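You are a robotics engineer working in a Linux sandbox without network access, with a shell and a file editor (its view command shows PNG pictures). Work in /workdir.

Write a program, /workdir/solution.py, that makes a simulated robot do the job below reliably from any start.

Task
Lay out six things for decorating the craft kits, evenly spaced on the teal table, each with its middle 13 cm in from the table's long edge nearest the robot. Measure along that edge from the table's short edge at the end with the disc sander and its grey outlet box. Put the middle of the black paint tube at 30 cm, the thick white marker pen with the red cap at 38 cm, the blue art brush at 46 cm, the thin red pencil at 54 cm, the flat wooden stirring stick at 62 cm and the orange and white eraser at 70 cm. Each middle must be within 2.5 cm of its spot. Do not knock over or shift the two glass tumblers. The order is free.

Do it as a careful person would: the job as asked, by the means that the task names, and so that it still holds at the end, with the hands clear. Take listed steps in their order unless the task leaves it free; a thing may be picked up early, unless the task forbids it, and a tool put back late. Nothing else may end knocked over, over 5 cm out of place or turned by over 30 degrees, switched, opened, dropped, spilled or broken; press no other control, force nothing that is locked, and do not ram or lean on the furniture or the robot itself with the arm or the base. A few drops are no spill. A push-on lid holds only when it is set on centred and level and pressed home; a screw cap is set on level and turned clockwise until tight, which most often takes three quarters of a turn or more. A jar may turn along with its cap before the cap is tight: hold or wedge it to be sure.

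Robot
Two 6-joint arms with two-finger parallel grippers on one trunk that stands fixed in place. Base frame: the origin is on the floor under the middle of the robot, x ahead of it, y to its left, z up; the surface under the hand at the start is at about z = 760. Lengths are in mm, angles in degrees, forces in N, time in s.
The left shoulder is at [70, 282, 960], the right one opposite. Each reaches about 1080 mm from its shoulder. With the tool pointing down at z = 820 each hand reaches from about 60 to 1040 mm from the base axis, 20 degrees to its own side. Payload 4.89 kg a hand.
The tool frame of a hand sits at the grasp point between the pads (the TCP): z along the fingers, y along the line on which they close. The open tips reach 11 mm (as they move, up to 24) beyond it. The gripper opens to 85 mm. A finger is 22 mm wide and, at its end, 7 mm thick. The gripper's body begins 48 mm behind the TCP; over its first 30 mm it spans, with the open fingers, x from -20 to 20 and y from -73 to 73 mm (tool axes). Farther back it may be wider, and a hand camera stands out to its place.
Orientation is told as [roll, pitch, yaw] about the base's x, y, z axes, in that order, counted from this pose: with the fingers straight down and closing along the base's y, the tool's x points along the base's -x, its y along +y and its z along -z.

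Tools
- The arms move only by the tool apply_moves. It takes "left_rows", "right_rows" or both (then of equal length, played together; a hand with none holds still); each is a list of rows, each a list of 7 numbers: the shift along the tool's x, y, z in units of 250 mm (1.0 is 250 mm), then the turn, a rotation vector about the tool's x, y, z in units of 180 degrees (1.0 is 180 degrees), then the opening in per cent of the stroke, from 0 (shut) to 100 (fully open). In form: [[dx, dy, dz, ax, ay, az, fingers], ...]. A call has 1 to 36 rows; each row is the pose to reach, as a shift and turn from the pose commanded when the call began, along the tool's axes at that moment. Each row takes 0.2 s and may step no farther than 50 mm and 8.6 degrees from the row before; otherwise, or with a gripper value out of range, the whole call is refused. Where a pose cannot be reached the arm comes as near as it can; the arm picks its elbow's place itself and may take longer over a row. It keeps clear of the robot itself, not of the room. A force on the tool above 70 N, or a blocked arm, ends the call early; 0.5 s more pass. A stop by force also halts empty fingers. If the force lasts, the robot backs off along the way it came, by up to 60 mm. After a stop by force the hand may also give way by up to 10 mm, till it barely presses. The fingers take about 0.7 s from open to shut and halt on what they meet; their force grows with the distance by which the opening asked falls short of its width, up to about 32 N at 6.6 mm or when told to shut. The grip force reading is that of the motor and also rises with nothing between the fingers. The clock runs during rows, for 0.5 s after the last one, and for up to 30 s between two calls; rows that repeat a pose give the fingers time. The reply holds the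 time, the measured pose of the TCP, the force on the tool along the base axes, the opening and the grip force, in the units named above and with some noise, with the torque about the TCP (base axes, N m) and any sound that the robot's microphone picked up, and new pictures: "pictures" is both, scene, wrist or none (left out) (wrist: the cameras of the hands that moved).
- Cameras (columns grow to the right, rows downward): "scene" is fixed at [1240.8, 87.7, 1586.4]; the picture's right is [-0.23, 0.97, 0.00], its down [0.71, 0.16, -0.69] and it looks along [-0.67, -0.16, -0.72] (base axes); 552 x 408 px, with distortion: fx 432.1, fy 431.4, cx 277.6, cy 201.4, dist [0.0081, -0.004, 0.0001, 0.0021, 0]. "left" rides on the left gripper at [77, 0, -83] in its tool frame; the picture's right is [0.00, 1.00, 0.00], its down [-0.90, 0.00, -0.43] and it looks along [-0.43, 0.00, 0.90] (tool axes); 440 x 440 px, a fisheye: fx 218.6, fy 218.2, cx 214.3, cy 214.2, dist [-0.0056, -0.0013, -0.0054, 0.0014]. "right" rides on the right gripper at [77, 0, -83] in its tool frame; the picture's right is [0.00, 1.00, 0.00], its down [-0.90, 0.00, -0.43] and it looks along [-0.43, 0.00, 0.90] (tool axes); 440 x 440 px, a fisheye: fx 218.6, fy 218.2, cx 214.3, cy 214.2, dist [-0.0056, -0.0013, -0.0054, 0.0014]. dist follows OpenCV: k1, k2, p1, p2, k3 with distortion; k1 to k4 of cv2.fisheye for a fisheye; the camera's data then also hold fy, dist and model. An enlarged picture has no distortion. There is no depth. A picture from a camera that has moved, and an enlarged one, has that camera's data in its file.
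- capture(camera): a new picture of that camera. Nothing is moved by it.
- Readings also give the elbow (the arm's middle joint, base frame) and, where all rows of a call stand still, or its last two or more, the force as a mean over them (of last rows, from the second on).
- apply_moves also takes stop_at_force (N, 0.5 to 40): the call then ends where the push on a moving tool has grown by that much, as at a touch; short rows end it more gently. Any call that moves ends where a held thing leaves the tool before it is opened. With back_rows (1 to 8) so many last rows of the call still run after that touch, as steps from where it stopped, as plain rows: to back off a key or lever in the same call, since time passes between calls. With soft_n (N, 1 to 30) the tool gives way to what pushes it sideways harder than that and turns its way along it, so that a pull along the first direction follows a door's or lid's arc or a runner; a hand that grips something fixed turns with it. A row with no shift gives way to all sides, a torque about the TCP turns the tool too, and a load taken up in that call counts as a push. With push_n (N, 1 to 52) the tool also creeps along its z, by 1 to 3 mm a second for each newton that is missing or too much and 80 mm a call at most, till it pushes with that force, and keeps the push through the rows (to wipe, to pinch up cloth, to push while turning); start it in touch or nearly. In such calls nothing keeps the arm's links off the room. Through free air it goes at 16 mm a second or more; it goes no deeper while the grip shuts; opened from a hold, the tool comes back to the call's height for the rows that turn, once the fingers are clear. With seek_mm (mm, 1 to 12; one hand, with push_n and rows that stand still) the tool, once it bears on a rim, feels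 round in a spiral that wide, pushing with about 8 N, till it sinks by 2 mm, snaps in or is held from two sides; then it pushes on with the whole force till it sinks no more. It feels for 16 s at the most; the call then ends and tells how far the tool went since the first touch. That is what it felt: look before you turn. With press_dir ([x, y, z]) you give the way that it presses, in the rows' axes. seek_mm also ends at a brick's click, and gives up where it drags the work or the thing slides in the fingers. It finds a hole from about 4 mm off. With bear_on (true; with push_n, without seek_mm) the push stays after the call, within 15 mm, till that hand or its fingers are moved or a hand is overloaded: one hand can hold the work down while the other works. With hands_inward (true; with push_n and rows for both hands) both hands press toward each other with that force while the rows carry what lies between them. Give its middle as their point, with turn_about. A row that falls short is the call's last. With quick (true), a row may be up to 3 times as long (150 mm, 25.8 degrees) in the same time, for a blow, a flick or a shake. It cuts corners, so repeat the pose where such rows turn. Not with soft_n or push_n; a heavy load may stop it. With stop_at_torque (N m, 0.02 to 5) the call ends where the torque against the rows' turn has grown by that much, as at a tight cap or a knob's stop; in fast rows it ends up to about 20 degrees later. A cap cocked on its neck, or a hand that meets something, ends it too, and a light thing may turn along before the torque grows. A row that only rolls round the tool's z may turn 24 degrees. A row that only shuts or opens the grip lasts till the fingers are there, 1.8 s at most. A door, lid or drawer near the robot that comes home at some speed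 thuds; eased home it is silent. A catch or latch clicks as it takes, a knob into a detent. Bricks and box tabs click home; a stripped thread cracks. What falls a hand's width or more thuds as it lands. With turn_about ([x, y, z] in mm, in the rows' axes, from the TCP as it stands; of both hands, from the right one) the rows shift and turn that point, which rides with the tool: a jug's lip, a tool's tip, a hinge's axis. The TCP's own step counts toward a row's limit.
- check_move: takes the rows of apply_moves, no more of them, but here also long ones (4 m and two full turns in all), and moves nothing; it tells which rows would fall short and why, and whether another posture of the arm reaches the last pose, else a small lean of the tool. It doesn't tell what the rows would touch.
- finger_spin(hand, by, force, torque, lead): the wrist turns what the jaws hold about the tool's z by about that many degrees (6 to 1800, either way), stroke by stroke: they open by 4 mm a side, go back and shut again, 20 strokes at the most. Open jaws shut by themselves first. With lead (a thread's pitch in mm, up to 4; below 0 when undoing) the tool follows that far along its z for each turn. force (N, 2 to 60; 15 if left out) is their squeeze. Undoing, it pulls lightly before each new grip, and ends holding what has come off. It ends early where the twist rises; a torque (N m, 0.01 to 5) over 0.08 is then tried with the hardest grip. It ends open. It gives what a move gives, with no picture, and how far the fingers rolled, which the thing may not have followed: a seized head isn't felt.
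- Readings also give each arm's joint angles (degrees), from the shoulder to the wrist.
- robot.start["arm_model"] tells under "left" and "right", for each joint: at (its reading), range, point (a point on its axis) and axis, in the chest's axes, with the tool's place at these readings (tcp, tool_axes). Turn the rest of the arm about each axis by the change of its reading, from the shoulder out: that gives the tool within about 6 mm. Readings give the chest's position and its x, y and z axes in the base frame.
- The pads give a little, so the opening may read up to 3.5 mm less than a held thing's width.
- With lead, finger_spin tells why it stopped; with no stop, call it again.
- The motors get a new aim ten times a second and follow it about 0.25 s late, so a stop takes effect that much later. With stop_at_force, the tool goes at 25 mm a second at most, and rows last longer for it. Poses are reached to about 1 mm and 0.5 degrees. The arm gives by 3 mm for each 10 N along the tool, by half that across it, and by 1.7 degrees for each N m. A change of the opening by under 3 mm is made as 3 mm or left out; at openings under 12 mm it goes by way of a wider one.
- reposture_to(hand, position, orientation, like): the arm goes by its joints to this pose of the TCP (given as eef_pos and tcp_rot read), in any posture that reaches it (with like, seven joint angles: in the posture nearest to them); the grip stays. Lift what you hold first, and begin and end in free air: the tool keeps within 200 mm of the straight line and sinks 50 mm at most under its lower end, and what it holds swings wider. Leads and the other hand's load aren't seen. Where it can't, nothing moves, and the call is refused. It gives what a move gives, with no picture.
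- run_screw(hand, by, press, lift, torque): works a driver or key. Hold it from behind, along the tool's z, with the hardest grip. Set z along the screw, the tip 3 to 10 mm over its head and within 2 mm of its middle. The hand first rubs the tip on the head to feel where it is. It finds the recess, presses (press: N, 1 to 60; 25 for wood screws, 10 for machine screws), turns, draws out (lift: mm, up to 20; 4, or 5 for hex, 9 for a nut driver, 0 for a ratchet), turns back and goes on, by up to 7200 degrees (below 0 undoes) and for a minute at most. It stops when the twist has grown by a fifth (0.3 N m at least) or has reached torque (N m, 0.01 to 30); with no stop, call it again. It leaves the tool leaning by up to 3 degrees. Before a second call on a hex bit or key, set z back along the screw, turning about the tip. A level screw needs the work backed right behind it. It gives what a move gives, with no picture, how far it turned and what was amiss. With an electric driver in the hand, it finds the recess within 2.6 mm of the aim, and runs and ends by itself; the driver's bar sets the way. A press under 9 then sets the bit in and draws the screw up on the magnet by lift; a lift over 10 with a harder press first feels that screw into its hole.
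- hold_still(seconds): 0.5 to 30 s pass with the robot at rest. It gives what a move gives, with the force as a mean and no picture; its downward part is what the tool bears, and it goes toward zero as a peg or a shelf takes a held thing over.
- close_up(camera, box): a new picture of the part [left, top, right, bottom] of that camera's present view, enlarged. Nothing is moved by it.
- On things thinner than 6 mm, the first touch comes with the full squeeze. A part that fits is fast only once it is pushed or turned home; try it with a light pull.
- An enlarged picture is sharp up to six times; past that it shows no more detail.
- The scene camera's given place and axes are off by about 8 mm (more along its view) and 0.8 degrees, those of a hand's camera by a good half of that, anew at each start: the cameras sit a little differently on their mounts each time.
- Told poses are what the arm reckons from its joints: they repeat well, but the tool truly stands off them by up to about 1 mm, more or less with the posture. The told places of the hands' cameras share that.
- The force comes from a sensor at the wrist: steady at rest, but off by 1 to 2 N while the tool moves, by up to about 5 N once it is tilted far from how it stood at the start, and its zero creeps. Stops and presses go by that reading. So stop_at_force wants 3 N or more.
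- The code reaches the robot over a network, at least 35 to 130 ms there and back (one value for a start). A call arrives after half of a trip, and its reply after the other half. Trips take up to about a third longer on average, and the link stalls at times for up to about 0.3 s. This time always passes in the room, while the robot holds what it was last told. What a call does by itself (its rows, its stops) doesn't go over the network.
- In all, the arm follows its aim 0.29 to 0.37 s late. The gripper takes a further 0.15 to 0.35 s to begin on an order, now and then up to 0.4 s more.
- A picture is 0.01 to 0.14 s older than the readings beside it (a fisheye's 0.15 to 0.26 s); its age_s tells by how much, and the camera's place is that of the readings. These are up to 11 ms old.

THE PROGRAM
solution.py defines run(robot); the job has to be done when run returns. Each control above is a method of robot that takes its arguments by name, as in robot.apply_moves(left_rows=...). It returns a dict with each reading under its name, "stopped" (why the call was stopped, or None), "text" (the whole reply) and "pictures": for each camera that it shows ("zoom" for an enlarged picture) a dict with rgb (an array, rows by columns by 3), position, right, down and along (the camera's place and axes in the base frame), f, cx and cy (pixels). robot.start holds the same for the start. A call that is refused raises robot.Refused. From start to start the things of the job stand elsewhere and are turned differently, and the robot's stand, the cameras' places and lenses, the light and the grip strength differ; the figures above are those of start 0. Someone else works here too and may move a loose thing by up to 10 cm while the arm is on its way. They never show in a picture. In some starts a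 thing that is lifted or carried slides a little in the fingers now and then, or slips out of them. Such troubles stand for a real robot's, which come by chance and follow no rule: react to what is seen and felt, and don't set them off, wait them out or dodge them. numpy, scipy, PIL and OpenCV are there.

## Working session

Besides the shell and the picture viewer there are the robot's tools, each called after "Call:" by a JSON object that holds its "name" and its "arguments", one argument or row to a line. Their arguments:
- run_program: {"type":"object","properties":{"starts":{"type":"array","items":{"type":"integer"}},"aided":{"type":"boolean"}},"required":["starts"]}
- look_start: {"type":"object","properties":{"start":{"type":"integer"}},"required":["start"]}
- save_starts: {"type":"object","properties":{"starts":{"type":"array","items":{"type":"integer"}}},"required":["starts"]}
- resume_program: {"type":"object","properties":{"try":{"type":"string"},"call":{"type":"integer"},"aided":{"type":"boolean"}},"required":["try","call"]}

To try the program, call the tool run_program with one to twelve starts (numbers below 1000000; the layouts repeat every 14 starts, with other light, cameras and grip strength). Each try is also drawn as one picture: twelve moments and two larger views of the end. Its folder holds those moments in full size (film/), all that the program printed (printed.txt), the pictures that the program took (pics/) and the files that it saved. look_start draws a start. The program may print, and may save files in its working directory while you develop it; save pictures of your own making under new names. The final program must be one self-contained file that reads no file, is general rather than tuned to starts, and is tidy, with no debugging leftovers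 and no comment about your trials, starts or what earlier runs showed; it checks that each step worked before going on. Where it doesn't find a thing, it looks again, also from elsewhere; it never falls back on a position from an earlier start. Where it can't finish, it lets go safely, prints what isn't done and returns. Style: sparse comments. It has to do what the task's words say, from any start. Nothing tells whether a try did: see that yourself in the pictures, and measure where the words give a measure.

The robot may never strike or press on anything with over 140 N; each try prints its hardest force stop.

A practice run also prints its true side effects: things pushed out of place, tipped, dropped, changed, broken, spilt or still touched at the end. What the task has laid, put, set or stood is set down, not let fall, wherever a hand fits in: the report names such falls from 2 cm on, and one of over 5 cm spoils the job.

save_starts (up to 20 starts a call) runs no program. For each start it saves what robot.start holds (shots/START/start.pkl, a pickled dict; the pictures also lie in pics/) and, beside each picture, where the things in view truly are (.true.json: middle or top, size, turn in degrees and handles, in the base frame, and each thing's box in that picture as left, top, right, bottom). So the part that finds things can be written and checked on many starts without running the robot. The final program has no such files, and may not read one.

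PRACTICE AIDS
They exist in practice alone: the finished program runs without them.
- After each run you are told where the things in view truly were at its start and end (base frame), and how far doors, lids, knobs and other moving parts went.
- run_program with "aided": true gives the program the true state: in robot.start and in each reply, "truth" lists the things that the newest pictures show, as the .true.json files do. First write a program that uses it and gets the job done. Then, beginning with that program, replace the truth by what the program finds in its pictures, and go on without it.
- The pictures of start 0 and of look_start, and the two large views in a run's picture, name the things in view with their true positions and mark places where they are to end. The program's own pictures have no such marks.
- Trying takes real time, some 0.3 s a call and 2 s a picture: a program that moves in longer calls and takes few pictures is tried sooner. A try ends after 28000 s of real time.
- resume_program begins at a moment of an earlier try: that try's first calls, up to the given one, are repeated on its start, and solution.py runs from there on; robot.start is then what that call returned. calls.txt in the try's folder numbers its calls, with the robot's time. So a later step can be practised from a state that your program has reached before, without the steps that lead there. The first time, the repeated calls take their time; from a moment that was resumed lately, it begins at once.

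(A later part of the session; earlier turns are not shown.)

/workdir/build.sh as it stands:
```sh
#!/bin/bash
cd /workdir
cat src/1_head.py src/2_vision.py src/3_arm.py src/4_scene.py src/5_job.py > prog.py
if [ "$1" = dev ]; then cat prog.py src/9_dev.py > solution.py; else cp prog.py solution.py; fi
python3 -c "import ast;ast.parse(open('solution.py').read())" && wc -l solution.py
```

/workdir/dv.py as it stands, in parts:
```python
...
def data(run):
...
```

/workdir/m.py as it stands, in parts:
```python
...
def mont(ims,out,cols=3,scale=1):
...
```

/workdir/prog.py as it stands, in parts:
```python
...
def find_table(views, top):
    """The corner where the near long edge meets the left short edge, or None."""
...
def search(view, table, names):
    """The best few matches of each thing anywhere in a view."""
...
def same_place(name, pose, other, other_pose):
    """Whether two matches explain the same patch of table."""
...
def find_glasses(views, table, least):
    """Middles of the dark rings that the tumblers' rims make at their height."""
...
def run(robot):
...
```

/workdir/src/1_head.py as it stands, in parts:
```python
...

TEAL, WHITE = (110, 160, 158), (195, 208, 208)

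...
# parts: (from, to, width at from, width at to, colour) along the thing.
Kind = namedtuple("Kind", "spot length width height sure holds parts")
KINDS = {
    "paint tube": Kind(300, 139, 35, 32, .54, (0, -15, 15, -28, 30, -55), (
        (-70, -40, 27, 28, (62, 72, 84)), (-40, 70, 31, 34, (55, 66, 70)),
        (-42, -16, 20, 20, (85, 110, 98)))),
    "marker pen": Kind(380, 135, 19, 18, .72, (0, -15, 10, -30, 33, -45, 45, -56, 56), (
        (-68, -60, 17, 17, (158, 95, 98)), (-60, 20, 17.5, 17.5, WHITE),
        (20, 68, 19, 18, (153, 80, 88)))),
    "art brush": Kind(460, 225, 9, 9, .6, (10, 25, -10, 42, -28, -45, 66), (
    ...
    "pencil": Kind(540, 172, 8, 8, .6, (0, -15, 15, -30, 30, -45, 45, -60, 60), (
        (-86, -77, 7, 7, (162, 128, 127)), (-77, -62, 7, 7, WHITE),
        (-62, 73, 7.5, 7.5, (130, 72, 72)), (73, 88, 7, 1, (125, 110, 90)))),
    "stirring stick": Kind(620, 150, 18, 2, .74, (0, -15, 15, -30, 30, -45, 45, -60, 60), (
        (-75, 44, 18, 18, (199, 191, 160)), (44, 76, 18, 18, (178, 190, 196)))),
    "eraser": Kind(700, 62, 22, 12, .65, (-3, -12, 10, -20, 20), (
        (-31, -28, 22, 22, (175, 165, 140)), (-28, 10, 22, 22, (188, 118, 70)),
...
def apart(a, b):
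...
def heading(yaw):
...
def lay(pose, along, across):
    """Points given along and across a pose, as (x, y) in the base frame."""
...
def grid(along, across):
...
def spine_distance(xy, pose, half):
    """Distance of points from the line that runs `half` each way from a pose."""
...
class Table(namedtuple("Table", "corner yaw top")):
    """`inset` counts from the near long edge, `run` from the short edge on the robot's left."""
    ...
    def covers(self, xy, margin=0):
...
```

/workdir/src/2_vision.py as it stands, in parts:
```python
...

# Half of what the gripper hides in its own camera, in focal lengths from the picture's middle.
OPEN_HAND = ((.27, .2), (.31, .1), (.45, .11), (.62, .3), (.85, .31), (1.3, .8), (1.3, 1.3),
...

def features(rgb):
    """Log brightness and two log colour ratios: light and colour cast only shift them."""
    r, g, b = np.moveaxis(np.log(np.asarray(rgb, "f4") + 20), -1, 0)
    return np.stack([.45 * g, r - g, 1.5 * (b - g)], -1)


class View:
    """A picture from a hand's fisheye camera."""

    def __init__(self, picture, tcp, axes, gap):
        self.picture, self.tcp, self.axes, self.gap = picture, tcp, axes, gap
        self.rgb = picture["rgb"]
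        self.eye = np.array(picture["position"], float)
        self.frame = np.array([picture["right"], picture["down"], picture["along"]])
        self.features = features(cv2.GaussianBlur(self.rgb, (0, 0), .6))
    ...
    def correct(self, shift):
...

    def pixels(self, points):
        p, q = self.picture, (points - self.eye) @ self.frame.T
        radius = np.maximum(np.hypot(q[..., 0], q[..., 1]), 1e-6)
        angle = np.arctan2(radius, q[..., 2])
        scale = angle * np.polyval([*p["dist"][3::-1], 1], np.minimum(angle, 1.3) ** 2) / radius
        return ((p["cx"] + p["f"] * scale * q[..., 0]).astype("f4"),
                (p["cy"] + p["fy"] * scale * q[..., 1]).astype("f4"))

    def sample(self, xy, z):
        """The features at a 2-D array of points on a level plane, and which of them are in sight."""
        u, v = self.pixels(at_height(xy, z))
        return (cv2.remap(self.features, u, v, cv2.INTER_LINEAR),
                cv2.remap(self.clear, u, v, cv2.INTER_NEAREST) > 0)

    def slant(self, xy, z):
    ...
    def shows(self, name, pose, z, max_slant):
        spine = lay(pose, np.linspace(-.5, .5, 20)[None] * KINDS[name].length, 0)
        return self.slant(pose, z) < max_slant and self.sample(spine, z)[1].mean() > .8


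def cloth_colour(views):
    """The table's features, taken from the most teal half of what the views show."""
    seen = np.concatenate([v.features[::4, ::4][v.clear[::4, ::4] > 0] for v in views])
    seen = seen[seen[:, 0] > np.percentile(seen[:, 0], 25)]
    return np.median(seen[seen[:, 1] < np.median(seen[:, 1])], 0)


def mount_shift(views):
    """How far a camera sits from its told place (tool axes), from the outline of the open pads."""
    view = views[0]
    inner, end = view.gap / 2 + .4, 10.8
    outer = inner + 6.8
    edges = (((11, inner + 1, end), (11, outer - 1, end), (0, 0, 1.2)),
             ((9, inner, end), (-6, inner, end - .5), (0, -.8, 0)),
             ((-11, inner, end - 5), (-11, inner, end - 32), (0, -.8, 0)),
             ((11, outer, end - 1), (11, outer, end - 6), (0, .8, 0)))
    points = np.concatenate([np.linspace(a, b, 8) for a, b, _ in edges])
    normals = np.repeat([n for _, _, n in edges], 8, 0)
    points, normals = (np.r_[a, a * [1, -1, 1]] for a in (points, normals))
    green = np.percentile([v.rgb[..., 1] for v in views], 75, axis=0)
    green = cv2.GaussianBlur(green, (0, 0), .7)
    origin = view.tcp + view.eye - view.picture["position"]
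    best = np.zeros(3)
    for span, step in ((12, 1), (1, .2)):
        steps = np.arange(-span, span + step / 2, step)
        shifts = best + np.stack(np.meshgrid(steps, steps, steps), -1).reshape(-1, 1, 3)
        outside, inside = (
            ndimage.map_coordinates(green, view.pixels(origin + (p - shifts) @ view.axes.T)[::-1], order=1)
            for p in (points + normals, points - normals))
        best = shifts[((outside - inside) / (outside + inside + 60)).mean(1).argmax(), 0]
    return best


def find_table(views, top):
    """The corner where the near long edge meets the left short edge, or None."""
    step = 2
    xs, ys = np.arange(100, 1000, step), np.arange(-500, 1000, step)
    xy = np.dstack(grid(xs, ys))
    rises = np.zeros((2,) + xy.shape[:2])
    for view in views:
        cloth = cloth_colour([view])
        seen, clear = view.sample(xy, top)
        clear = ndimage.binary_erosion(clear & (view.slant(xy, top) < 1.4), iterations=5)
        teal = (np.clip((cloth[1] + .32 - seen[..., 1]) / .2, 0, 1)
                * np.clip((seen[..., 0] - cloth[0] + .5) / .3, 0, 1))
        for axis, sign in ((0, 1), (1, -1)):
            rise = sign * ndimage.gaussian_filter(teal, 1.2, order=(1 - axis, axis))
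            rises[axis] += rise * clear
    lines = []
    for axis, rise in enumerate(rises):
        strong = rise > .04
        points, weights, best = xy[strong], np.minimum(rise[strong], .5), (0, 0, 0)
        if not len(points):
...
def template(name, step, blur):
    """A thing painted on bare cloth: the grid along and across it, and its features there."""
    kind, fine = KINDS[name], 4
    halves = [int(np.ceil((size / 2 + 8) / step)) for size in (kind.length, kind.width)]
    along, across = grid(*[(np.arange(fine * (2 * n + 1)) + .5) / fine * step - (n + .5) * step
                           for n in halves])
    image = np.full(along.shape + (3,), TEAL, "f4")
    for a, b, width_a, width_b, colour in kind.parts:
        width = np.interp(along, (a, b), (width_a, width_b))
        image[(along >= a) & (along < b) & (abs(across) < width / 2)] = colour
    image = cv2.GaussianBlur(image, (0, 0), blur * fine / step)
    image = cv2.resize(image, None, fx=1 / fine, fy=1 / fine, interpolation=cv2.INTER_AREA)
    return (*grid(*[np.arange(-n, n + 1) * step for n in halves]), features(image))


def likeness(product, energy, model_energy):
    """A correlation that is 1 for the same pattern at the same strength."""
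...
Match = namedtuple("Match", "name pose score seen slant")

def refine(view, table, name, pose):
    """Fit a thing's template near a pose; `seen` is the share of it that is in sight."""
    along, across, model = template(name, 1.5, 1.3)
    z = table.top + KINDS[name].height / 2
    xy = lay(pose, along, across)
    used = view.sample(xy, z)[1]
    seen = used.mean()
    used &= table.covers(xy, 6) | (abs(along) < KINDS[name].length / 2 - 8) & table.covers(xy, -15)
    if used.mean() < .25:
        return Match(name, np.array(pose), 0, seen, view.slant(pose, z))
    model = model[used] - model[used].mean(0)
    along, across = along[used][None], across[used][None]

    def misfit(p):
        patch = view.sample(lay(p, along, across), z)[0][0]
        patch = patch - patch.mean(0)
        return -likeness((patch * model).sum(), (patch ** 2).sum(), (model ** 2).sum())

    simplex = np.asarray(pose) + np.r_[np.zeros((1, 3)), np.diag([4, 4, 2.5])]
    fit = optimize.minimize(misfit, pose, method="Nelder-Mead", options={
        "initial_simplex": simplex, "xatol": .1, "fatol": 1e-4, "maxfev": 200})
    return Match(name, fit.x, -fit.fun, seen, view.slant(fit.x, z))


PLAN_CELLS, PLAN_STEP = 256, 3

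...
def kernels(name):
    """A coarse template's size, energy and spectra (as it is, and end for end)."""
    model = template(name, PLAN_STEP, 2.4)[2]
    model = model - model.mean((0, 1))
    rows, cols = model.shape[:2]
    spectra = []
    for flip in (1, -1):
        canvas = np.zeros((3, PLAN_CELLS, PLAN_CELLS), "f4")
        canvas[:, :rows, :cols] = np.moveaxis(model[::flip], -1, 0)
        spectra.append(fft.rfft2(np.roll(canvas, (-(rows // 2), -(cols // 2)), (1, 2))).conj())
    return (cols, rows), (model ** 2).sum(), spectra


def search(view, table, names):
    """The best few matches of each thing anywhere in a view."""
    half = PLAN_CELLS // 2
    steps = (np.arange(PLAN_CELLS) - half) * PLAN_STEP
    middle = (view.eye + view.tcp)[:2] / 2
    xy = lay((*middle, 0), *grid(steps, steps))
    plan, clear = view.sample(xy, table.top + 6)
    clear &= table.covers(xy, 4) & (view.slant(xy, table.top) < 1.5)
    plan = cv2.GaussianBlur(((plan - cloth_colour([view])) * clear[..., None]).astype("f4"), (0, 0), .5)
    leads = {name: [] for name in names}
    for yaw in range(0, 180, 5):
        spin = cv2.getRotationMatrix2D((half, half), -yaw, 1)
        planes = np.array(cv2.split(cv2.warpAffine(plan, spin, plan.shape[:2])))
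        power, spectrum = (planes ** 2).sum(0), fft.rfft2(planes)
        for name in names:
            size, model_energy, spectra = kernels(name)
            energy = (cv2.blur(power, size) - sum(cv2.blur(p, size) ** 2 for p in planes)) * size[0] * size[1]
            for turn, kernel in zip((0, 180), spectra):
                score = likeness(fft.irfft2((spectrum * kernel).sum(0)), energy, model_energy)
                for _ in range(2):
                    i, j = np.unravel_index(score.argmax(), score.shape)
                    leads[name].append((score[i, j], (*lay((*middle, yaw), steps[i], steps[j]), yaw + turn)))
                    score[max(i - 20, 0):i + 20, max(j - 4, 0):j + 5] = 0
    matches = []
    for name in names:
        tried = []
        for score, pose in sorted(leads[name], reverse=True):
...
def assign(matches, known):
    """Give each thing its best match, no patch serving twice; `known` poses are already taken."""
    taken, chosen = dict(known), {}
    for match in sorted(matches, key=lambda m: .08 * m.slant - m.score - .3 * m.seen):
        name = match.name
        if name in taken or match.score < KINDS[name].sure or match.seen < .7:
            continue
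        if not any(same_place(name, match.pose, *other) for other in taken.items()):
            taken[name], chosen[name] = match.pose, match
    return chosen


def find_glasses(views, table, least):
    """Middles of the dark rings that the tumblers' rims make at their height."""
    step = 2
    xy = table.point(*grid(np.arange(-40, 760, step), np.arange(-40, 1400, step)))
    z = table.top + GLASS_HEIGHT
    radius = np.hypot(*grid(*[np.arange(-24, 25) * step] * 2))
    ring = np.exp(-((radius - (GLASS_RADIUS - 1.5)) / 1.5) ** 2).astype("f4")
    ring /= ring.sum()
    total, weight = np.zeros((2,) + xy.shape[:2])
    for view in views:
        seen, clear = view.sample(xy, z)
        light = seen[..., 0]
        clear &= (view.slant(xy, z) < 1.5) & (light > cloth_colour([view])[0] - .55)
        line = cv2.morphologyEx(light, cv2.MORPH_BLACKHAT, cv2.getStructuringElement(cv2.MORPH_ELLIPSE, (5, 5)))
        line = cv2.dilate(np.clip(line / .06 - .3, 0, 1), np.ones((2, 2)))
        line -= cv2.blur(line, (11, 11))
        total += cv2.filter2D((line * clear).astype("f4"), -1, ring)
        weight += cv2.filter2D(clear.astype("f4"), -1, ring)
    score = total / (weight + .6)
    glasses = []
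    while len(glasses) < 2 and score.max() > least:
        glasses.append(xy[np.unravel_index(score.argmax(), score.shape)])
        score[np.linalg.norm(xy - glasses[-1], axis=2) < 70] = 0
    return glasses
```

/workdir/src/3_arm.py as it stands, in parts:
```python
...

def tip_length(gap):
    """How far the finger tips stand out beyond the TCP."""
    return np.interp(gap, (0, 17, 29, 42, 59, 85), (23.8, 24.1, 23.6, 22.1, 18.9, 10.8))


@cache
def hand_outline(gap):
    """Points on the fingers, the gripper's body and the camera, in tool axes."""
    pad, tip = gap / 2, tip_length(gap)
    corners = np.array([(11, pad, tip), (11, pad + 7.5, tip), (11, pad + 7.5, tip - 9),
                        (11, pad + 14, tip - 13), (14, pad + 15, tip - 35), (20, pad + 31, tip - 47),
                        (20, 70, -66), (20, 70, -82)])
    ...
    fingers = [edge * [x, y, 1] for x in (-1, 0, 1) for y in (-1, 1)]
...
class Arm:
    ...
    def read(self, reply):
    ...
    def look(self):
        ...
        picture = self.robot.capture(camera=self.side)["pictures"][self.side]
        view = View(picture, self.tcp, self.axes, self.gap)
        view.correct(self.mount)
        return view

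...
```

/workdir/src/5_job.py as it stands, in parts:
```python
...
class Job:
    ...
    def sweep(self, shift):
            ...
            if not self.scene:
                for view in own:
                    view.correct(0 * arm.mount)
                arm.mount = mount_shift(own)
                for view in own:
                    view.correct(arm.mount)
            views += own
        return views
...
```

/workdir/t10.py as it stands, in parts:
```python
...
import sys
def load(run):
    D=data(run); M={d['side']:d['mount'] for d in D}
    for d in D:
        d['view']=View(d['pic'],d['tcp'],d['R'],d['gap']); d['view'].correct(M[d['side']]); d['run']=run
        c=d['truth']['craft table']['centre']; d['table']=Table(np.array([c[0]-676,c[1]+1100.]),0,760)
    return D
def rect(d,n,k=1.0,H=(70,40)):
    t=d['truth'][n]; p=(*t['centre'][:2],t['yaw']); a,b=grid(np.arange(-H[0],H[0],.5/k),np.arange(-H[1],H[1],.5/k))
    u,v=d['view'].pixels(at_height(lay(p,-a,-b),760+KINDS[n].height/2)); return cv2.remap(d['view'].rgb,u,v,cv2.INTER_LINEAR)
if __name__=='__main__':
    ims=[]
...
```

```bash
cd /workdir && python3 - <<'E'
v=open('src/2_vision.py').read()
a=v.index('# Half of what the gripper hides'); b=v.index('def features')
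v=v[:a].rstrip('\n')+'\n\n'+v[b:]
a=v.index('class View'); b=v.index('    def pixels')
v=v[:a]+'''def contrast(image, cloth):
    """How features differ from the cloth's, with strong colours and glare toned down."""
    return (.6 * np.tanh((image - cloth) / .6)).astype("f4")


def tip_length(gap):
    """How far the finger tips stand out beyond the TCP."""
    return np.interp(gap, (0, 17, 29, 42, 59, 85), (23.8, 24.1, 23.6, 22.1, 18.9, 10.8))


class View:
    """A picture from a hand's fisheye camera, which sits `mount` (tool axes) off its told place."""

    def __init__(self, picture, tcp, axes, gap, mount):
        self.picture, self.tcp, self.axes, self.gap = picture, tcp, axes, gap
        self.rgb = picture["rgb"]
        self.eye = picture["position"] + axes @ mount
        self.frame = np.array([picture["right"], picture["down"], picture["along"]])
        self.clear = self.unhidden()
        image = features(cv2.GaussianBlur(self.rgb, (0, 0), .6))
        self.contrast = contrast(image, cloth_colour(image[self.clear > 0][::7]))

    def unhidden(self):
        """The pixels inside the lens's circle that the gripper leaves free."""
        p = self.picture
        rows, cols = np.indices(self.rgb.shape[:2])
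        clear = (np.hypot(cols - p["cx"], rows - p["cy"]) < 1.05 * p["f"]).astype("u1")
        clear[[0, -1]] = clear[:, [0, -1]] = 0
        tips = np.array(self.pixels(self.tcp + self.axes @ [11, 0, tip_length(self.gap)]))
        slot = self.gap / 310
        half = np.array([(0, .38), (slot, .38), (slot, -.03), (slot + .17, -.03), (slot + .33, .15),
                         (slot + .58, .15), (1.4, .65), (1.4, 1.4), (0, 1.4)])
        for side in (1, -1):
            cv2.fillPoly(clear, [(half * [side, 1] * p["f"] + tips).astype("i4")], 0)
        return clear

    def remounted(self, mount):
        return View(self.picture, self.tcp, self.axes, self.gap, mount)

'''+v[b:]
v=v.replace('"""The features at a 2-D','"""The contrast at a 2-D').replace('cv2.remap(self.features,','cv2.remap(self.contrast,')
a=v.index('def cloth_colour'); b=v.index('def mount_shift')
v=v[:a]+v[b:]
v=v.replace('def contrast(image','''def cloth_colour(pixels):
    """The table's features, taken from the most teal half of the brighter pixels."""
    pixels = pixels[pixels[:, 0] > np.percentile(pixels[:, 0], 25)]
    return np.median(pixels[pixels[:, 1] <= np.median(pixels[:, 1])], 0)


def contrast(image''')
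v=v.replace('''        cloth = cloth_colour([view])
''','')
v=v.replace('''        teal = (np.clip((cloth[1] + .32 - seen[..., 1]) / .2, 0, 1)
                * np.clip((seen[..., 0] - cloth[0] + .5) / .3, 0, 1))''','''        teal = np.clip((.29 - seen[..., 1]) / .17, 0, 1) * np.clip((seen[..., 0] + .41) / .22, 0, 1)''')
v=v.replace('''    return (*grid(*[np.arange(-n, n + 1) * step for n in halves]), features(image))''','''    return (*grid(*[np.arange(-n, n + 1) * step for n in halves]), contrast(features(image), features(TEAL)))''')
v=v.replace('and its features there','and its contrast there')
a=v.index('def refine'); b=v.index('PLAN_CELLS, PLAN_STEP =')
v=v[:a]+'''def compare(patch, model, weights):
    patch, model = (patch - patch.mean(0)) * weights, (model - model.mean(0)) * weights
    return likeness((patch * model).sum(), (patch ** 2).sum(), (model ** 2).sum())


def refine(view, table, name, pose):
    """Fit a thing's template near a pose; `seen` is the share of it that is in sight."""
    kind = KINDS[name]
    along, across, model = template(name, 1.5, 1.3)
    z = table.top + kind.height / 2
    xy = lay(pose, along, across)
    used = view.sample(xy, z)[1]
    used &= table.covers(xy, 6) | (abs(along) < kind.length / 2 - 8) & table.covers(xy, -15)
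    if used.mean() < .25:
        return Match(name, np.array(pose), 0, 0, view.slant(pose, z))
    points, wanted = (along[used][None], across[used][None]), model[used]
    simplex = np.asarray(pose) + np.r_[np.zeros((1, 3)), np.diag([4, 4, 2.5])]
    fit = optimize.minimize(
        lambda p: -compare(view.sample(lay(p, *points), z)[0][0], wanted, kind.weights), pose,
        method="Nelder-Mead", options={"initial_simplex": simplex, "xatol": .1, "fatol": 1e-4, "maxfev": 200})
    # The worst part counts as much as the whole, so that half a likeness does not pass.
    patch, clear = view.sample(lay(fit.x, along, across), z)
    third = kind.length / 6
    parts = (along < -third, abs(along) <= third, along > third, across <= 0, across >= 0)
    worst = min((compare(patch[part & used], model[part & used], kind.weights)
                 for part in parts if used[part].mean() > .3), default=0)
    return Match(name, fit.x, (worst - fit.fun) / 2, clear.mean(), view.slant(fit.x, z))


'''+v[b:]
v=v.replace('''    model = model - model.mean((0, 1))
    rows, cols''','''    weights = np.square(KINDS[name].weights, dtype="f4")
    model = model - model.mean((0, 1))
    rows, cols''')
v=v.replace("np.moveaxis(model[::flip], -1, 0)","np.moveaxis(model[::flip] * weights, -1, 0)")
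v=v.replace("return (cols, rows), (model ** 2).sum(), spectra","return (cols, rows), weights, (model ** 2 * weights).sum(), spectra")
v=v.replace("A coarse template's size, energy","A coarse template's size, weights, energy")
v=v.replace('''cv2.GaussianBlur(((plan - cloth_colour([view])) * clear[..., None]).astype("f4"), (0, 0), .5)''','''cv2.GaussianBlur(plan * clear[..., None], (0, 0), .5)''')
v=v.replace('''        power, spectrum = (planes ** 2).sum(0), fft.rfft2(planes)''','''        spectrum = fft.rfft2(planes)''')
v=v.replace('''            size, model_energy, spectra = kernels(name)
            energy = (cv2.blur(power, size) - sum(cv2.blur(p, size) ** 2 for p in planes)) * size[0] * size[1]''','''            size, weights, model_energy, spectra = kernels(name)
            energy = size[0] * size[1] * sum(weight * (cv2.blur(plane ** 2, size) - cv2.blur(plane, size) ** 2)
                                             for weight, plane in zip(weights, planes))''')
v=v.replace("(light > cloth_colour([view])[0] - .55)","(light > -.43)")
v=v.replace("or match.seen < .7:","or match.seen < .75 or match.slant > 1.15:")
open('src/2_vision.py','w').write(v)
s=open('src/3_arm.py').read()
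a=s.index('def tip_length'); b=s.index('@cache\ndef hand_outline'); s=s[:a]+s[b:]
s=s.replace('''        view = View(picture, self.tcp, self.axes, self.gap)
        view.correct(self.mount)
        return view''','''        return View(picture, self.tcp, self.axes, self.gap, self.mount)''')
open('src/3_arm.py','w').write(s)
s=open('src/5_job.py').read()
s=s.replace('''                for view in own:
                    view.correct(0 * arm.mount)
                arm.mount = mount_shift(own)
                for view in own:
                    view.correct(arm.mount)
''','''                arm.mount = mount_shift(own)
                own = [view.remounted(arm.mount) for view in own]
''')
open('src/5_job.py','w').write(s)
h=open('src/1_head.py').read()
h=h.replace('"spot length width height sure holds parts"','"spot length width height sure weights holds parts"')
for a,w in (('32, .54,','(.6, 1, 1)'),('18, .72,','(1.4, 1, 1)'),('9, .6,','(.6, 1, 1)'),('8, .6,','(.3, 1, .6)'),('2, .74,','(1.6, 1, 1)'),('12, .65,','(1.2, 1, 1)')):
    assert a in h; h=h.replace(a,a+' '+w+',')
open('src/1_head.py','w').write(h)
t=open('t10.py').read()
a=t.index('def load'); b=t.index('def rect')
t=t[:a]+'''def load(run):
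    D=data(run); M={}
    for side,k in (('left',6),('right',4)):
        M[side]=mount_shift([View(d['pic'],d['tcp'],d['R'],d['gap'],np.zeros(3)) for d in D if d['side']==side][:k])
    for d in D:
        d['view']=View(d['pic'],d['tcp'],d['R'],d['gap'],M[d['side']]); d['run']=run; d['mount']=M[d['side']]
        if 'craft table' in d['truth']:
            c=d['truth']['craft table']['centre']; d['table']=Table(np.array([c[0]-676,c[1]+1100.]),0,760)
    return D
'''+t[b:]
open('t10.py','w').write(t)
E
./build.sh dev; grep -n "origin" src/2_vision.py
cat > t16.py <<'E'
from t10 import *; import glob,pickle
P={n:[] for n in KINDS}; ims=[]
for r in sorted(glob.glob('runs/009*')+glob.glob('runs/010*')):
    D=load(r[5:])
    for i,d in enumerate(D):
        v=d['view']
        if r[-2:] in('10','16') and (i in(10,11,14,23) or d['side']=='right' and i==16) or r[-2:]=='22' and i==25:
            im=v.rgb.copy(); c,_=cv2.findContours(v.clear,0,1); cv2.drawContours(im,c,-1,(255,255,0),1); ims.append(im)
        for n in KINDS:
            t=d['truth'][n]; p=np.array([*t['centre'][:2],t['yaw']])
            if d['gap']>84 and v.shows(n,p,760,.8):
                m=refine(v,d['table'],n,p)
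                if m.seen>.98 and apart(m.pose,p)<8:
                    al,ac,_=template(n,1.5,1.3); xy=lay(m.pose,al,ac)
                    if d['table'].covers(xy,3).all(): P[n].append((v.sample(xy,760+KINDS[n].height/2)[0],(m.pose[:2]-p[:2])@heading(p[2]),(m.pose[:2]-p[:2])@heading(p[2]+90),m.score))
pickle.dump(P,open('v/P.pkl','wb'))
for n,S in P.items(): print(n,len(S),np.mean([s[1:] for s in S],0).round(2),np.std([s[1:] for s in S],0).round(2))
mont(ims[:8],'v/a.png',4,.8)
row=[]
for n,S in P.items():
    for im in (np.mean([s[0] for s in S],0),template(n,1.5,1.3)[2]):
        row.append(cv2.resize(np.clip(128+im[...,[1,0,2]]*280,0,255).astype('u1'),None,fx=2,fy=2,interpolation=0))
mont(row,'v/b.png',12)
E
python3 t16.py
```

```text
949 solution.py
90:    origin = view.tcp + view.eye - view.picture["position"]
96:            ndimage.map_coordinates(green, view.pixels(origin + (p - shifts) @ view.axes.T)[::-1], order=1)
paint tube 80 [-2.85  1.42  0.66] [1.36 2.41 0.05]
marker pen 96 [0.24 2.43 0.81] [1.34 1.75 0.05]
art brush 98 [-0.11  1.09  0.85] [1.45 1.73 0.04]
pencil 117 [0.52 0.8  0.89] [1.35 1.6  0.09]
stirring stick 88 [0.14 0.66 0.9 ] [1.11 1.01 0.02]
eraser 73 [-0.27  0.87  0.8 ] [1.44 1.46 0.08]
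```

View /workdir/v/a.png

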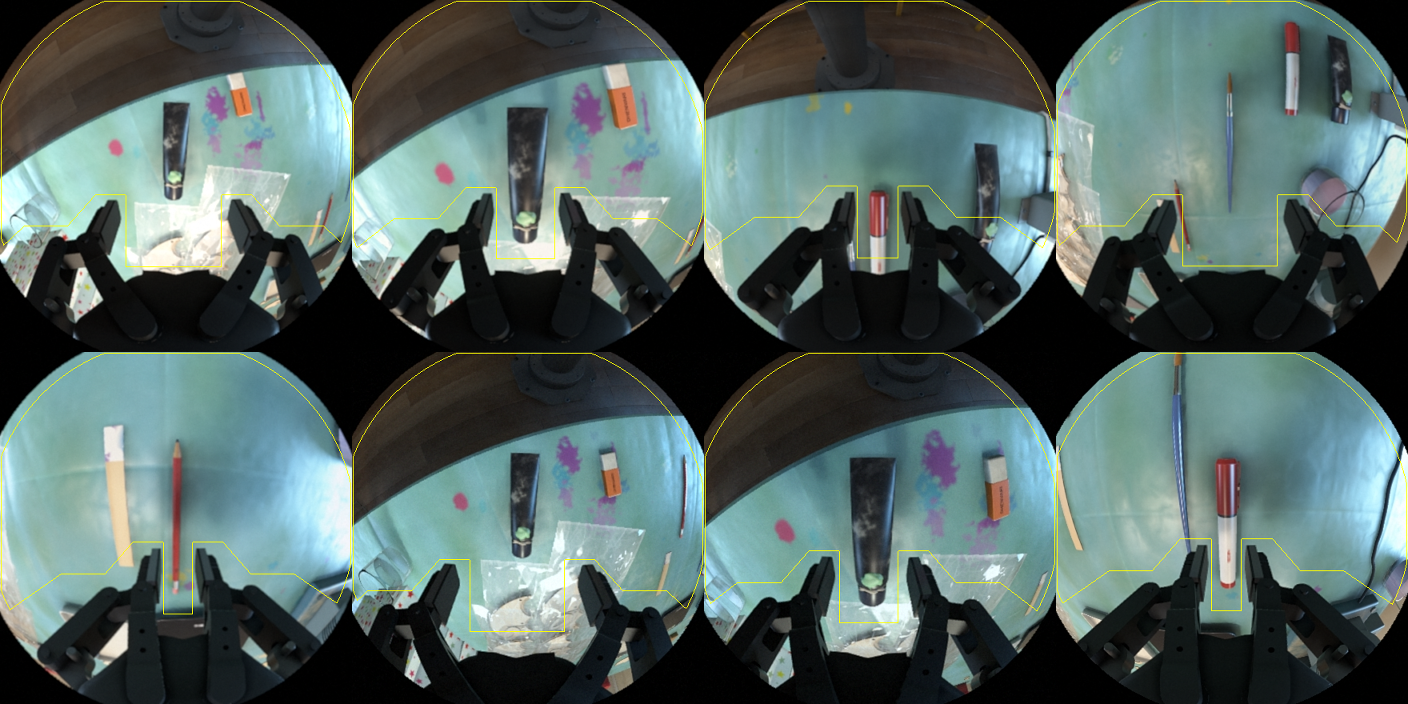

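View /workdir/v/b.png

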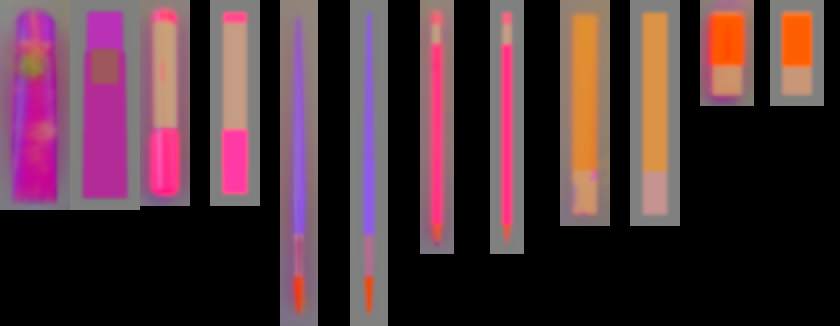

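```bash
cd /workdir && cat > t17.py <<'E'
import prog; from prog import *; import pickle
P=pickle.load(open('v/P.pkl','rb'))
n='paint tube'; S=np.array([s[0] for s in P[n]]); K=KINDS[n]
S=ndimage.shift(S,(0,-1.5,0,0),order=1,mode='nearest')
def parts(x):
    c=[tuple(x[3*k:3*k+3]) for k in range(5)]; g=x[15:]
    return ((-70,g[0],g[5],g[6],c[0]),(g[0],g[1],g[6],g[6],c[1]),(g[1],g[2],g[7],g[8],c[2]),(g[2],70,g[8],g[9],c[3]),(g[3],g[4],g[10],g[10],c[4]))
def score(p):
    KINDS[n]=K._replace(parts=p); template.cache_clear(); m=template(n,1.5,1.3)[2].reshape(-1,3)
    a=S.reshape(len(S),-1,3); a=(a-a.mean(1,keepdims=True))*K.weights; b=(m-m.mean(0))*K.weights
    return likeness((a*b).sum((1,2)),(a*a).sum((1,2)),(b*b).sum())
x=np.array([62,72,84, 90,90,85, 55,66,78, 60,66,70, 95,130,105, -48,-43,0,-39,-22, 24,28,29,31,34,16.])
print(score(K.parts).mean())
best=score(parts(x)).mean()
for step in (8,4,2,1):
  for it in range(3):
    for k in range(len(x)):
        for s in (step,-step):
            y=x.copy(); y[k]+=s*(1 if k<15 else .5); sc=score(parts(y)).mean()
            if sc>best: x,best=y,sc
print(best,np.percentile(score(parts(x)),[0,50,100])); print([[round(float(v)) for v in p[:4]]+[tuple(int(c) for c in p[4])] for p in parts(x)])
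for n in list(KINDS)[1:]:
    S=np.array([s[0] for s in P[n]]); K=KINDS[n]; x=np.array([p[4] for p in K.parts],float).ravel()
    pp=lambda x:tuple((*p[:4],tuple(x[3*k:3*k+3])) for k,p in enumerate(K.parts))
    b0=best=score(pp(x)).mean()
    for step in (8,8,4,4,2):
        for k in range(len(x)):
            for s in (step,-step):
                y=x.copy(); y[k]+=s; sc=score(pp(y)).mean()
                if sc>best: x,best=y,sc
    print(n,round(b0,3),round(best,3),x.reshape(-1,3).astype(int).tolist())
E
python3 t17.py
```

```text
0.6923827855209062
0.7575168722401051 [0.61588616 0.76030091 0.83145796]
[[-70, -50, 26, 30, (63, 71, 85)], [-50, -41, 30, 30, (97, 99, 96)], [-41, -18, 32, 34, (60, 78, 79)], [-18, 70, 34, 32, (58, 64, 71)], [-41, -24, 16, 16, (111, 142, 115)]]
marker pen 0.846 0.865 [[168, 113, 114], [205, 234, 234], [161, 82, 90]]
art brush 0.86 0.866 [[82, 116, 162], [78, 114, 164], [109, 135, 138], [128, 99, 60]]
pencil 0.911 0.916 [[166, 132, 129], [187, 208, 210], [110, 72, 74], [133, 116, 90]]
stirring stick 0.915 0.921 [[195, 189, 154], [174, 190, 188]]
eraser 0.864 0.869 [[169, 175, 162], [202, 128, 76], [178, 203, 199]]
```

```bash
cd /workdir && python3 - <<'E'
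h=open('src/1_head.py').read()
h=h.replace('''        (-70, -40, 27, 28, (62, 72, 84)), (-40, 70, 31, 34, (55, 66, 70)),
        (-42, -16, 20, 20, (85, 110, 98)))),''','''        (-70, -50, 26, 30, (63, 71, 85)), (-50, -41, 30, 30, (97, 99, 96)),
        (-41, 70, 32, 34, (58, 66, 73)), (-41, -24, 16, 16, (111, 142, 115)))),''')
h=h.replace('''(-68, -60, 17, 17, (158, 95, 98)), (-60, 20, 17.5, 17.5, WHITE),
        (20, 68, 19, 18, (153, 80, 88))''','''(-68, -60, 17, 17, (166, 108, 110)), (-60, 20, 17.5, 17.5, (205, 228, 228)),
        (20, 68, 19, 18, (160, 82, 90))''')
h=h.replace('(-77, -62, 7, 7, WHITE)','(-77, -62, 7, 7, (190, 208, 208))').replace('(130, 72, 72)','(120, 74, 76)')
h=h.replace('TEAL, WHITE = (110, 160, 158), (195, 208, 208)','TEAL = (110, 160, 158)')
open('src/1_head.py','w').write(h)
E
./build.sh dev; cat > t18.py <<'E'
from t10 import *; import glob,pickle,time
from collections import defaultdict
def job(run):
    out=[]; D=load(run); d=D[0]
    tb=find_table([d['view'] for d in D[:10]],760); G=find_glasses([d['view'] for d in D[:10]],d['table'],.18)
    GP=[D[9]['truth'][n]['centre'] for n in('rinsing glass','tumbler')]
    info=(run[9:],(tb.corner-d['table'].corner).round(1).tolist(),round(float(tb.yaw),1),[round(min(apart(g,p) for p in GP)) for g in G])
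    for i,d in enumerate(D):
        if d['gap']<84: continue
        v,tb,T=d['view'],d['table'],d['truth']; P={n:np.array([*T[n]['centre'][:2],T[n]['yaw']]) for n in KINDS if n in T}
        M=search(v,tb,list(KINDS))
        for n in P:
            ms=[m for m in M if m.name==n and m.seen>=.75 and m.slant<=1.15]
            cl=lambda m:'true' if apart(m.pose,P[n])<6+8*m.slant else 'flip' if spine_distance(m.pose,P[n],KINDS[n].length/2+30)<12 else 'other' if any(same_place(n,m.pose,o,P[o]) for o in P) else 'bg'
            out.append((run,i,n,v.shows(n,P[n],760,1.1),v.slant(P[n],760),{k:max([m.score for m in ms if cl(m)==k],default=0) for k in('true','flip','other','bg')}))
        for g in find_glasses([v],tb,.23):
            if min(apart(g,p) for p in GP)>12: print('false glass',run,i,g)
    return info,out
if __name__=='__main__':
    from multiprocessing import Pool
    cv2.setNumThreads(1); t=time.time()
    R=Pool(2).map(job,[r[5:] for a in sys.argv[1:] for r in glob.glob('runs/'+a+'*')],1); O=sum([r[1] for r in R],[]); pickle.dump(O,open('v/O3.pkl','wb'))
    print(time.time()-t,[r[0] for r in R])
    for n in KINDS:
        S=[o for o in O if o[2]==n]; V=[o for o in S if o[3]]; N=[o for o in V if o[4]<.7]
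        print(n,'true',np.percentile([o[5]['true'] for o in V],[0,2,10,50]).round(2),'near',np.percentile([o[5]['true'] for o in N],[0,2,10,50]).round(2),*[(k,np.sort([o[5][k] for o in S])[-3:].round(2).tolist()) for k in('other','bg')])
        print('    worst near',[(o[0][9:],o[1],round(float(o[5]['true']),2)) for o in sorted(N,key=lambda o:o[5]['true'])[:4]],'flip wins',[(o[0][9:],o[1],round(float(o[5]['true']),2),round(float(o[5]['flip']),2)) for o in V if o[5]['flip']>max(o[5]['true'],.5)][:6],'unshown flip',np.sort([o[5]['flip'] for o in S if not o[3] and o[5]['flip']>o[5]['true']]+[0])[-2:].round(2))
E
OMP_NUM_THREADS=1 OPENBLAS_NUM_THREADS=1 python3 t18.py 009 010
```

```text
949 solution.py
155.43369913101196 [('4', [-2.6, -4.0], 0.2, [3, 3]), ('10', [-3.4, 0.9], 0.2, [1, 2]), ('25', [0.5, -2.5], -0.0, [1, 3]), ('16', [0.5, 0.5], -0.0, [4, 4]), ('27', [1.5, -0.5], -0.0, [2, 3]), ('22', [-3.4, -1.0], 0.2, [1, 3]), ('21', [-0.5, 3.5], -0.0, [1, 2]), ('19', [2.5, -1.5], -0.0, [1, 1]), ('26', [2.6, -1.9], -0.2, [4, 5]), ('15', [0.5, -1.5], -0.0, [3, 4]), ('17', [-4.7, -6.0], 0.6, [1, 3]), ('20', [1.5, -4.5], -0.0, [3, 3])]
paint tube true [0.45 0.52 0.55 0.69] near [0.46 0.64 0.68 0.72] ('other', [0.46, 0.46, 0.47]) ('bg', [0.42, 0.43, 0.75])
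    worst near [('26', 31, 0.46), ('17', 13, 0.62), ('25', 13, 0.65), ('26', 12, 0.66)] flip wins [] unshown flip [0.21 0.22]
marker pen true [0.  0.  0.  0.8] near [0.   0.   0.   0.83] ('other', [0.39, 0.39, 0.47]) ('bg', [0.41, 0.41, 0.42])
    worst near [('4', 2, 0.0), ('4', 5, 0.0), ('10', 2, 0.0), ('10', 5, 0.0)] flip wins [] unshown flip [0.38 0.4 ]
art brush true [0.   0.   0.   0.82] near [0.   0.   0.   0.85] ('other', [0, 0, 0]) ('bg', [0.27, 0.33, 0.35])
    worst near [('4', 4, 0.0), ('4', 33, 0.0), ('10', 4, 0.0), ('10', 18, 0.0)] flip wins [] unshown flip [0.54 0.54]
pencil true [0.   0.56 0.74 0.91] near [0.57 0.68 0.79 0.94] ('other', [0.47, 0.5, 0.54]) ('bg', [0.51, 0.64, 0.66])
    worst near [('20', 2, 0.57), ('20', 21, 0.66), ('27', 15, 0.68), ('4', 24, 0.71)] flip wins [('16', 16, 0.0, 0.81), ('16', 27, 0.81, 0.82), ('16', 28, 0.81, 0.87), ('26', 27, 0.82, 0.83), ('26', 30, 0.83, 0.84), ('26', 33, 0.81, 0.82)] unshown flip [0.89 0.89]
stirring stick true [0.83 0.84 0.86 0.9 ] near [0.84 0.84 0.86 0.91] ('other', [0.45, 0.46, 0.47]) ('bg', [0.35, 0.36, 0.36])
    worst near [('26', 34, 0.84), ('15', 19, 0.84), ('27', 4, 0.84), ('26', 5, 0.85)] flip wins [] unshown flip [0.7  0.72]
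eraser true [0.   0.61 0.63 0.8 ] near [0.61 0.62 0.7  0.83] ('other', [0.67, 0.67, 0.68]) ('bg', [0.4, 0.45, 0.45])
    worst near [('16', 7, 0.61), ('16', 25, 0.62), ('26', 25, 0.63), ('26', 10, 0.64)] flip wins [('19', 24, 0.0, 0.53)] unshown flip [0.57 0.61]
```

```bash
cd /workdir && cat > t19.py <<'E'
from t10 import *; import pickle
O=pickle.load(open('v/O3.pkl','rb'))
print([(o[0][9:],o[1],o[2],round(float(o[5]['bg']),2)) for o in O if o[5]['bg']>.55])
for r in ('009_start4','009_start10'):
  D=load(r)
  for o in O:
    if o[0]==r and o[3] and o[4]<.7 and o[5]['true']==0:
        d=D[o[1]]; t=d['truth'][o[2]]; p=np.array([*t['centre'][:2],t['yaw']]); m=refine(d['view'],d['table'],o[2],p)
        print(r,o[1],o[2],(m.pose-p).round(1),np.round(m[2:],2),[( (k.pose-p).round().tolist(),round(float(k.score),2)) for k in search(d['view'],d['table'],[o[2]])][:3])
E
python3 t19.py
```

```text
[('25', 4, 'paint tube', 0.75), ('22', 0, 'pencil', 0.64), ('21', 3, 'pencil', 0.66)]
009_start4 2 marker pen [-1.  -5.5 -2. ] [0.76 1.   0.44] [([-440.0, 78.0, 350.0], 0.0), ([-435.0, -49.0, 360.0], 0.0), ([-440.0, 13.0, 355.0], 0.0)]
009_start4 4 art brush [ 0.8 -6.7 -0.4] [0.88 1.   0.65] [([-501.0, -146.0, 0.0], 0.0), ([-500.0, -206.0, 5.0], 0.0), ([-504.0, -88.0, -5.0], 0.0)]
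009_start4 5 marker pen [ 1.  -4.6 -0.1] [0.88 1.   0.47] [([-425.0, -127.0, 360.0], 0.0), ([-414.0, -251.0, 370.0], 0.0), ([-423.0, -189.0, 365.0], 0.0)]
009_start4 33 art brush [-0.7  2.7 -0.3] [0.81 1.   0.31] [([255.0, 401.0, -95.0], 0.14), ([294.0, 371.0, -115.0], 0.0), ([214.0, 395.0, -89.0], 0.07)]
009_start10 2 marker pen [-1.2 -1.  -0.8] [0.84 1.   0.61] [([-189.0, 37.0, 360.0], 0.0), ([-192.0, 102.0, 355.0], 0.0), ([-189.0, 163.0, 350.0], 0.0)]
009_start10 4 art brush [-1.3  1.2  0.1] [0.87 1.   0.51] [([-75.0, 393.0, -107.0], 0.11), ([70.0, 333.0, -104.0], 0.08), ([-173.0, 304.0, -109.0], 0.12)]
009_start10 5 marker pen [-2.2 -2.3 -0.4] [0.86 0.86 0.49] [([-179.0, -106.0, 360.0], 0.0), ([-168.0, -230.0, 370.0], 0.0), ([-178.0, -168.0, 365.0], 0.0)]
009_start10 18 art brush [-1.1 -1.  -0.1] [0.81 1.   0.35] [([250.0, 270.0, 239.0], 0.0), ([199.0, 296.0, 244.0], 0.0), ([-254.0, 336.0, 284.0], 0.0)]
009_start10 33 art brush [-1.   0.5  0.3] [0.79 1.   0.3 ] [([246.0, 401.0, 253.0], 0.06), ([-170.0, 416.0, 284.0], 0.0), ([-227.0, 399.0, 289.0], 0.0)]
```

```bash
cd /workdir && python3 - <<'E'
v=open('src/2_vision.py').read()
v=v.replace('PLAN_CELLS, PLAN_STEP = 256, 3','PLAN_CELLS, PLAN_STEP, PLAN_RADIUS = 288, 3, 370')
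v=v.replace('''    clear &= table.covers(xy, 4) & (view.slant(xy, table.top) < 1.5)
''','''    inside = np.hypot(*grid(steps, steps)) < PLAN_RADIUS
    clear &= inside & table.covers(xy, 4) & (view.slant(xy, table.top) < 1.4)
''')
v=v.replace("score = likeness(fft.irfft2((spectrum * kernel).sum(0)), energy, model_energy)","score = inside * likeness(fft.irfft2((spectrum * kernel).sum(0)), energy, model_energy)")
v=v.replace('''        spine = lay(pose, np.linspace(-.5, .5, 20)[None] * KINDS[name].length, 0)
        return self.slant(pose, z) < max_slant and self.sample(spine, z)[1].mean() > .8''','''        footprint = lay(pose, *template(name, 1.5, 1.3)[:2])
        return self.slant(pose, z) < max_slant and self.sample(footprint, z)[1].mean() > .9''')
v=v.replace("match.seen < .75","match.seen < .8")
open('src/2_vision.py','w').write(v)
E
./build.sh dev; sed -i 's/m.seen>=.75/m.seen>=.8/' t18.py; OMP_NUM_THREADS=1 OPENBLAS_NUM_THREADS=1 python3 t18.py 009 010 | tail -12; python3 t19.py | head -1
```

```text
950 solution.py
paint tube true [0.52 0.52 0.55 0.69] near [0.62 0.66 0.68 0.72] ('other', [0.47, 0.49, 0.5]) ('bg', [0.42, 0.43, 0.44])
    worst near [('17', 13, 0.62), ('25', 13, 0.65), ('26', 12, 0.66), ('20', 12, 0.67)] flip wins [] unshown flip [0.24 0.25]
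marker pen true [0.54 0.58 0.73 0.83] near [0.68 0.71 0.76 0.84] ('other', [0.48, 0.5, 0.56]) ('bg', [0.46, 0.51, 0.53])
    worst near [('26', 13, 0.68), ('26', 15, 0.69), ('16', 2, 0.72), ('22', 16, 0.73)] flip wins [] unshown flip [0.38 0.4 ]
art brush true [0.57 0.68 0.76 0.84] near [0.79 0.8  0.81 0.86] ('other', [0.3, 0.31, 0.33]) ('bg', [0.37, 0.37, 0.37])
    worst near [('15', 2, 0.79), ('10', 33, 0.79), ('16', 2, 0.8), ('21', 21, 0.8)] flip wins [] unshown flip [0.52 0.54]
pencil true [0.55 0.63 0.76 0.92] near [0.57 0.68 0.79 0.94] ('other', [0.47, 0.5, 0.5]) ('bg', [0.64, 0.64, 0.66])
    worst near [('20', 2, 0.57), ('20', 21, 0.66), ('27', 15, 0.68), ('4', 24, 0.71)] flip wins [('16', 27, 0.81, 0.82), ('26', 33, 0.81, 0.82), ('20', 2, 0.57, 0.58)] unshown flip [0.89 0.89]
stirring stick true [0.83 0.84 0.86 0.9 ] near [0.84 0.84 0.86 0.91] ('other', [0.47, 0.47, 0.47]) ('bg', [0.37, 0.4, 0.42])
    worst near [('15', 19, 0.84), ('26', 34, 0.84), ('27', 4, 0.84), ('26', 5, 0.85)] flip wins [] unshown flip [0.67 0.7 ]
eraser true [0.6  0.61 0.64 0.79] near [0.61 0.62 0.7  0.83] ('other', [0.67, 0.68, 0.7]) ('bg', [0.45, 0.45, 0.45])
    worst near [('16', 7, 0.61), ('16', 25, 0.62), ('26', 25, 0.63), ('26', 10, 0.64)] flip wins [] unshown flip [0.61 0.7 ]
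[('4', 0, 'pencil', 0.64), ('22', 0, 'pencil', 0.64), ('21', 3, 'pencil', 0.66)]
```

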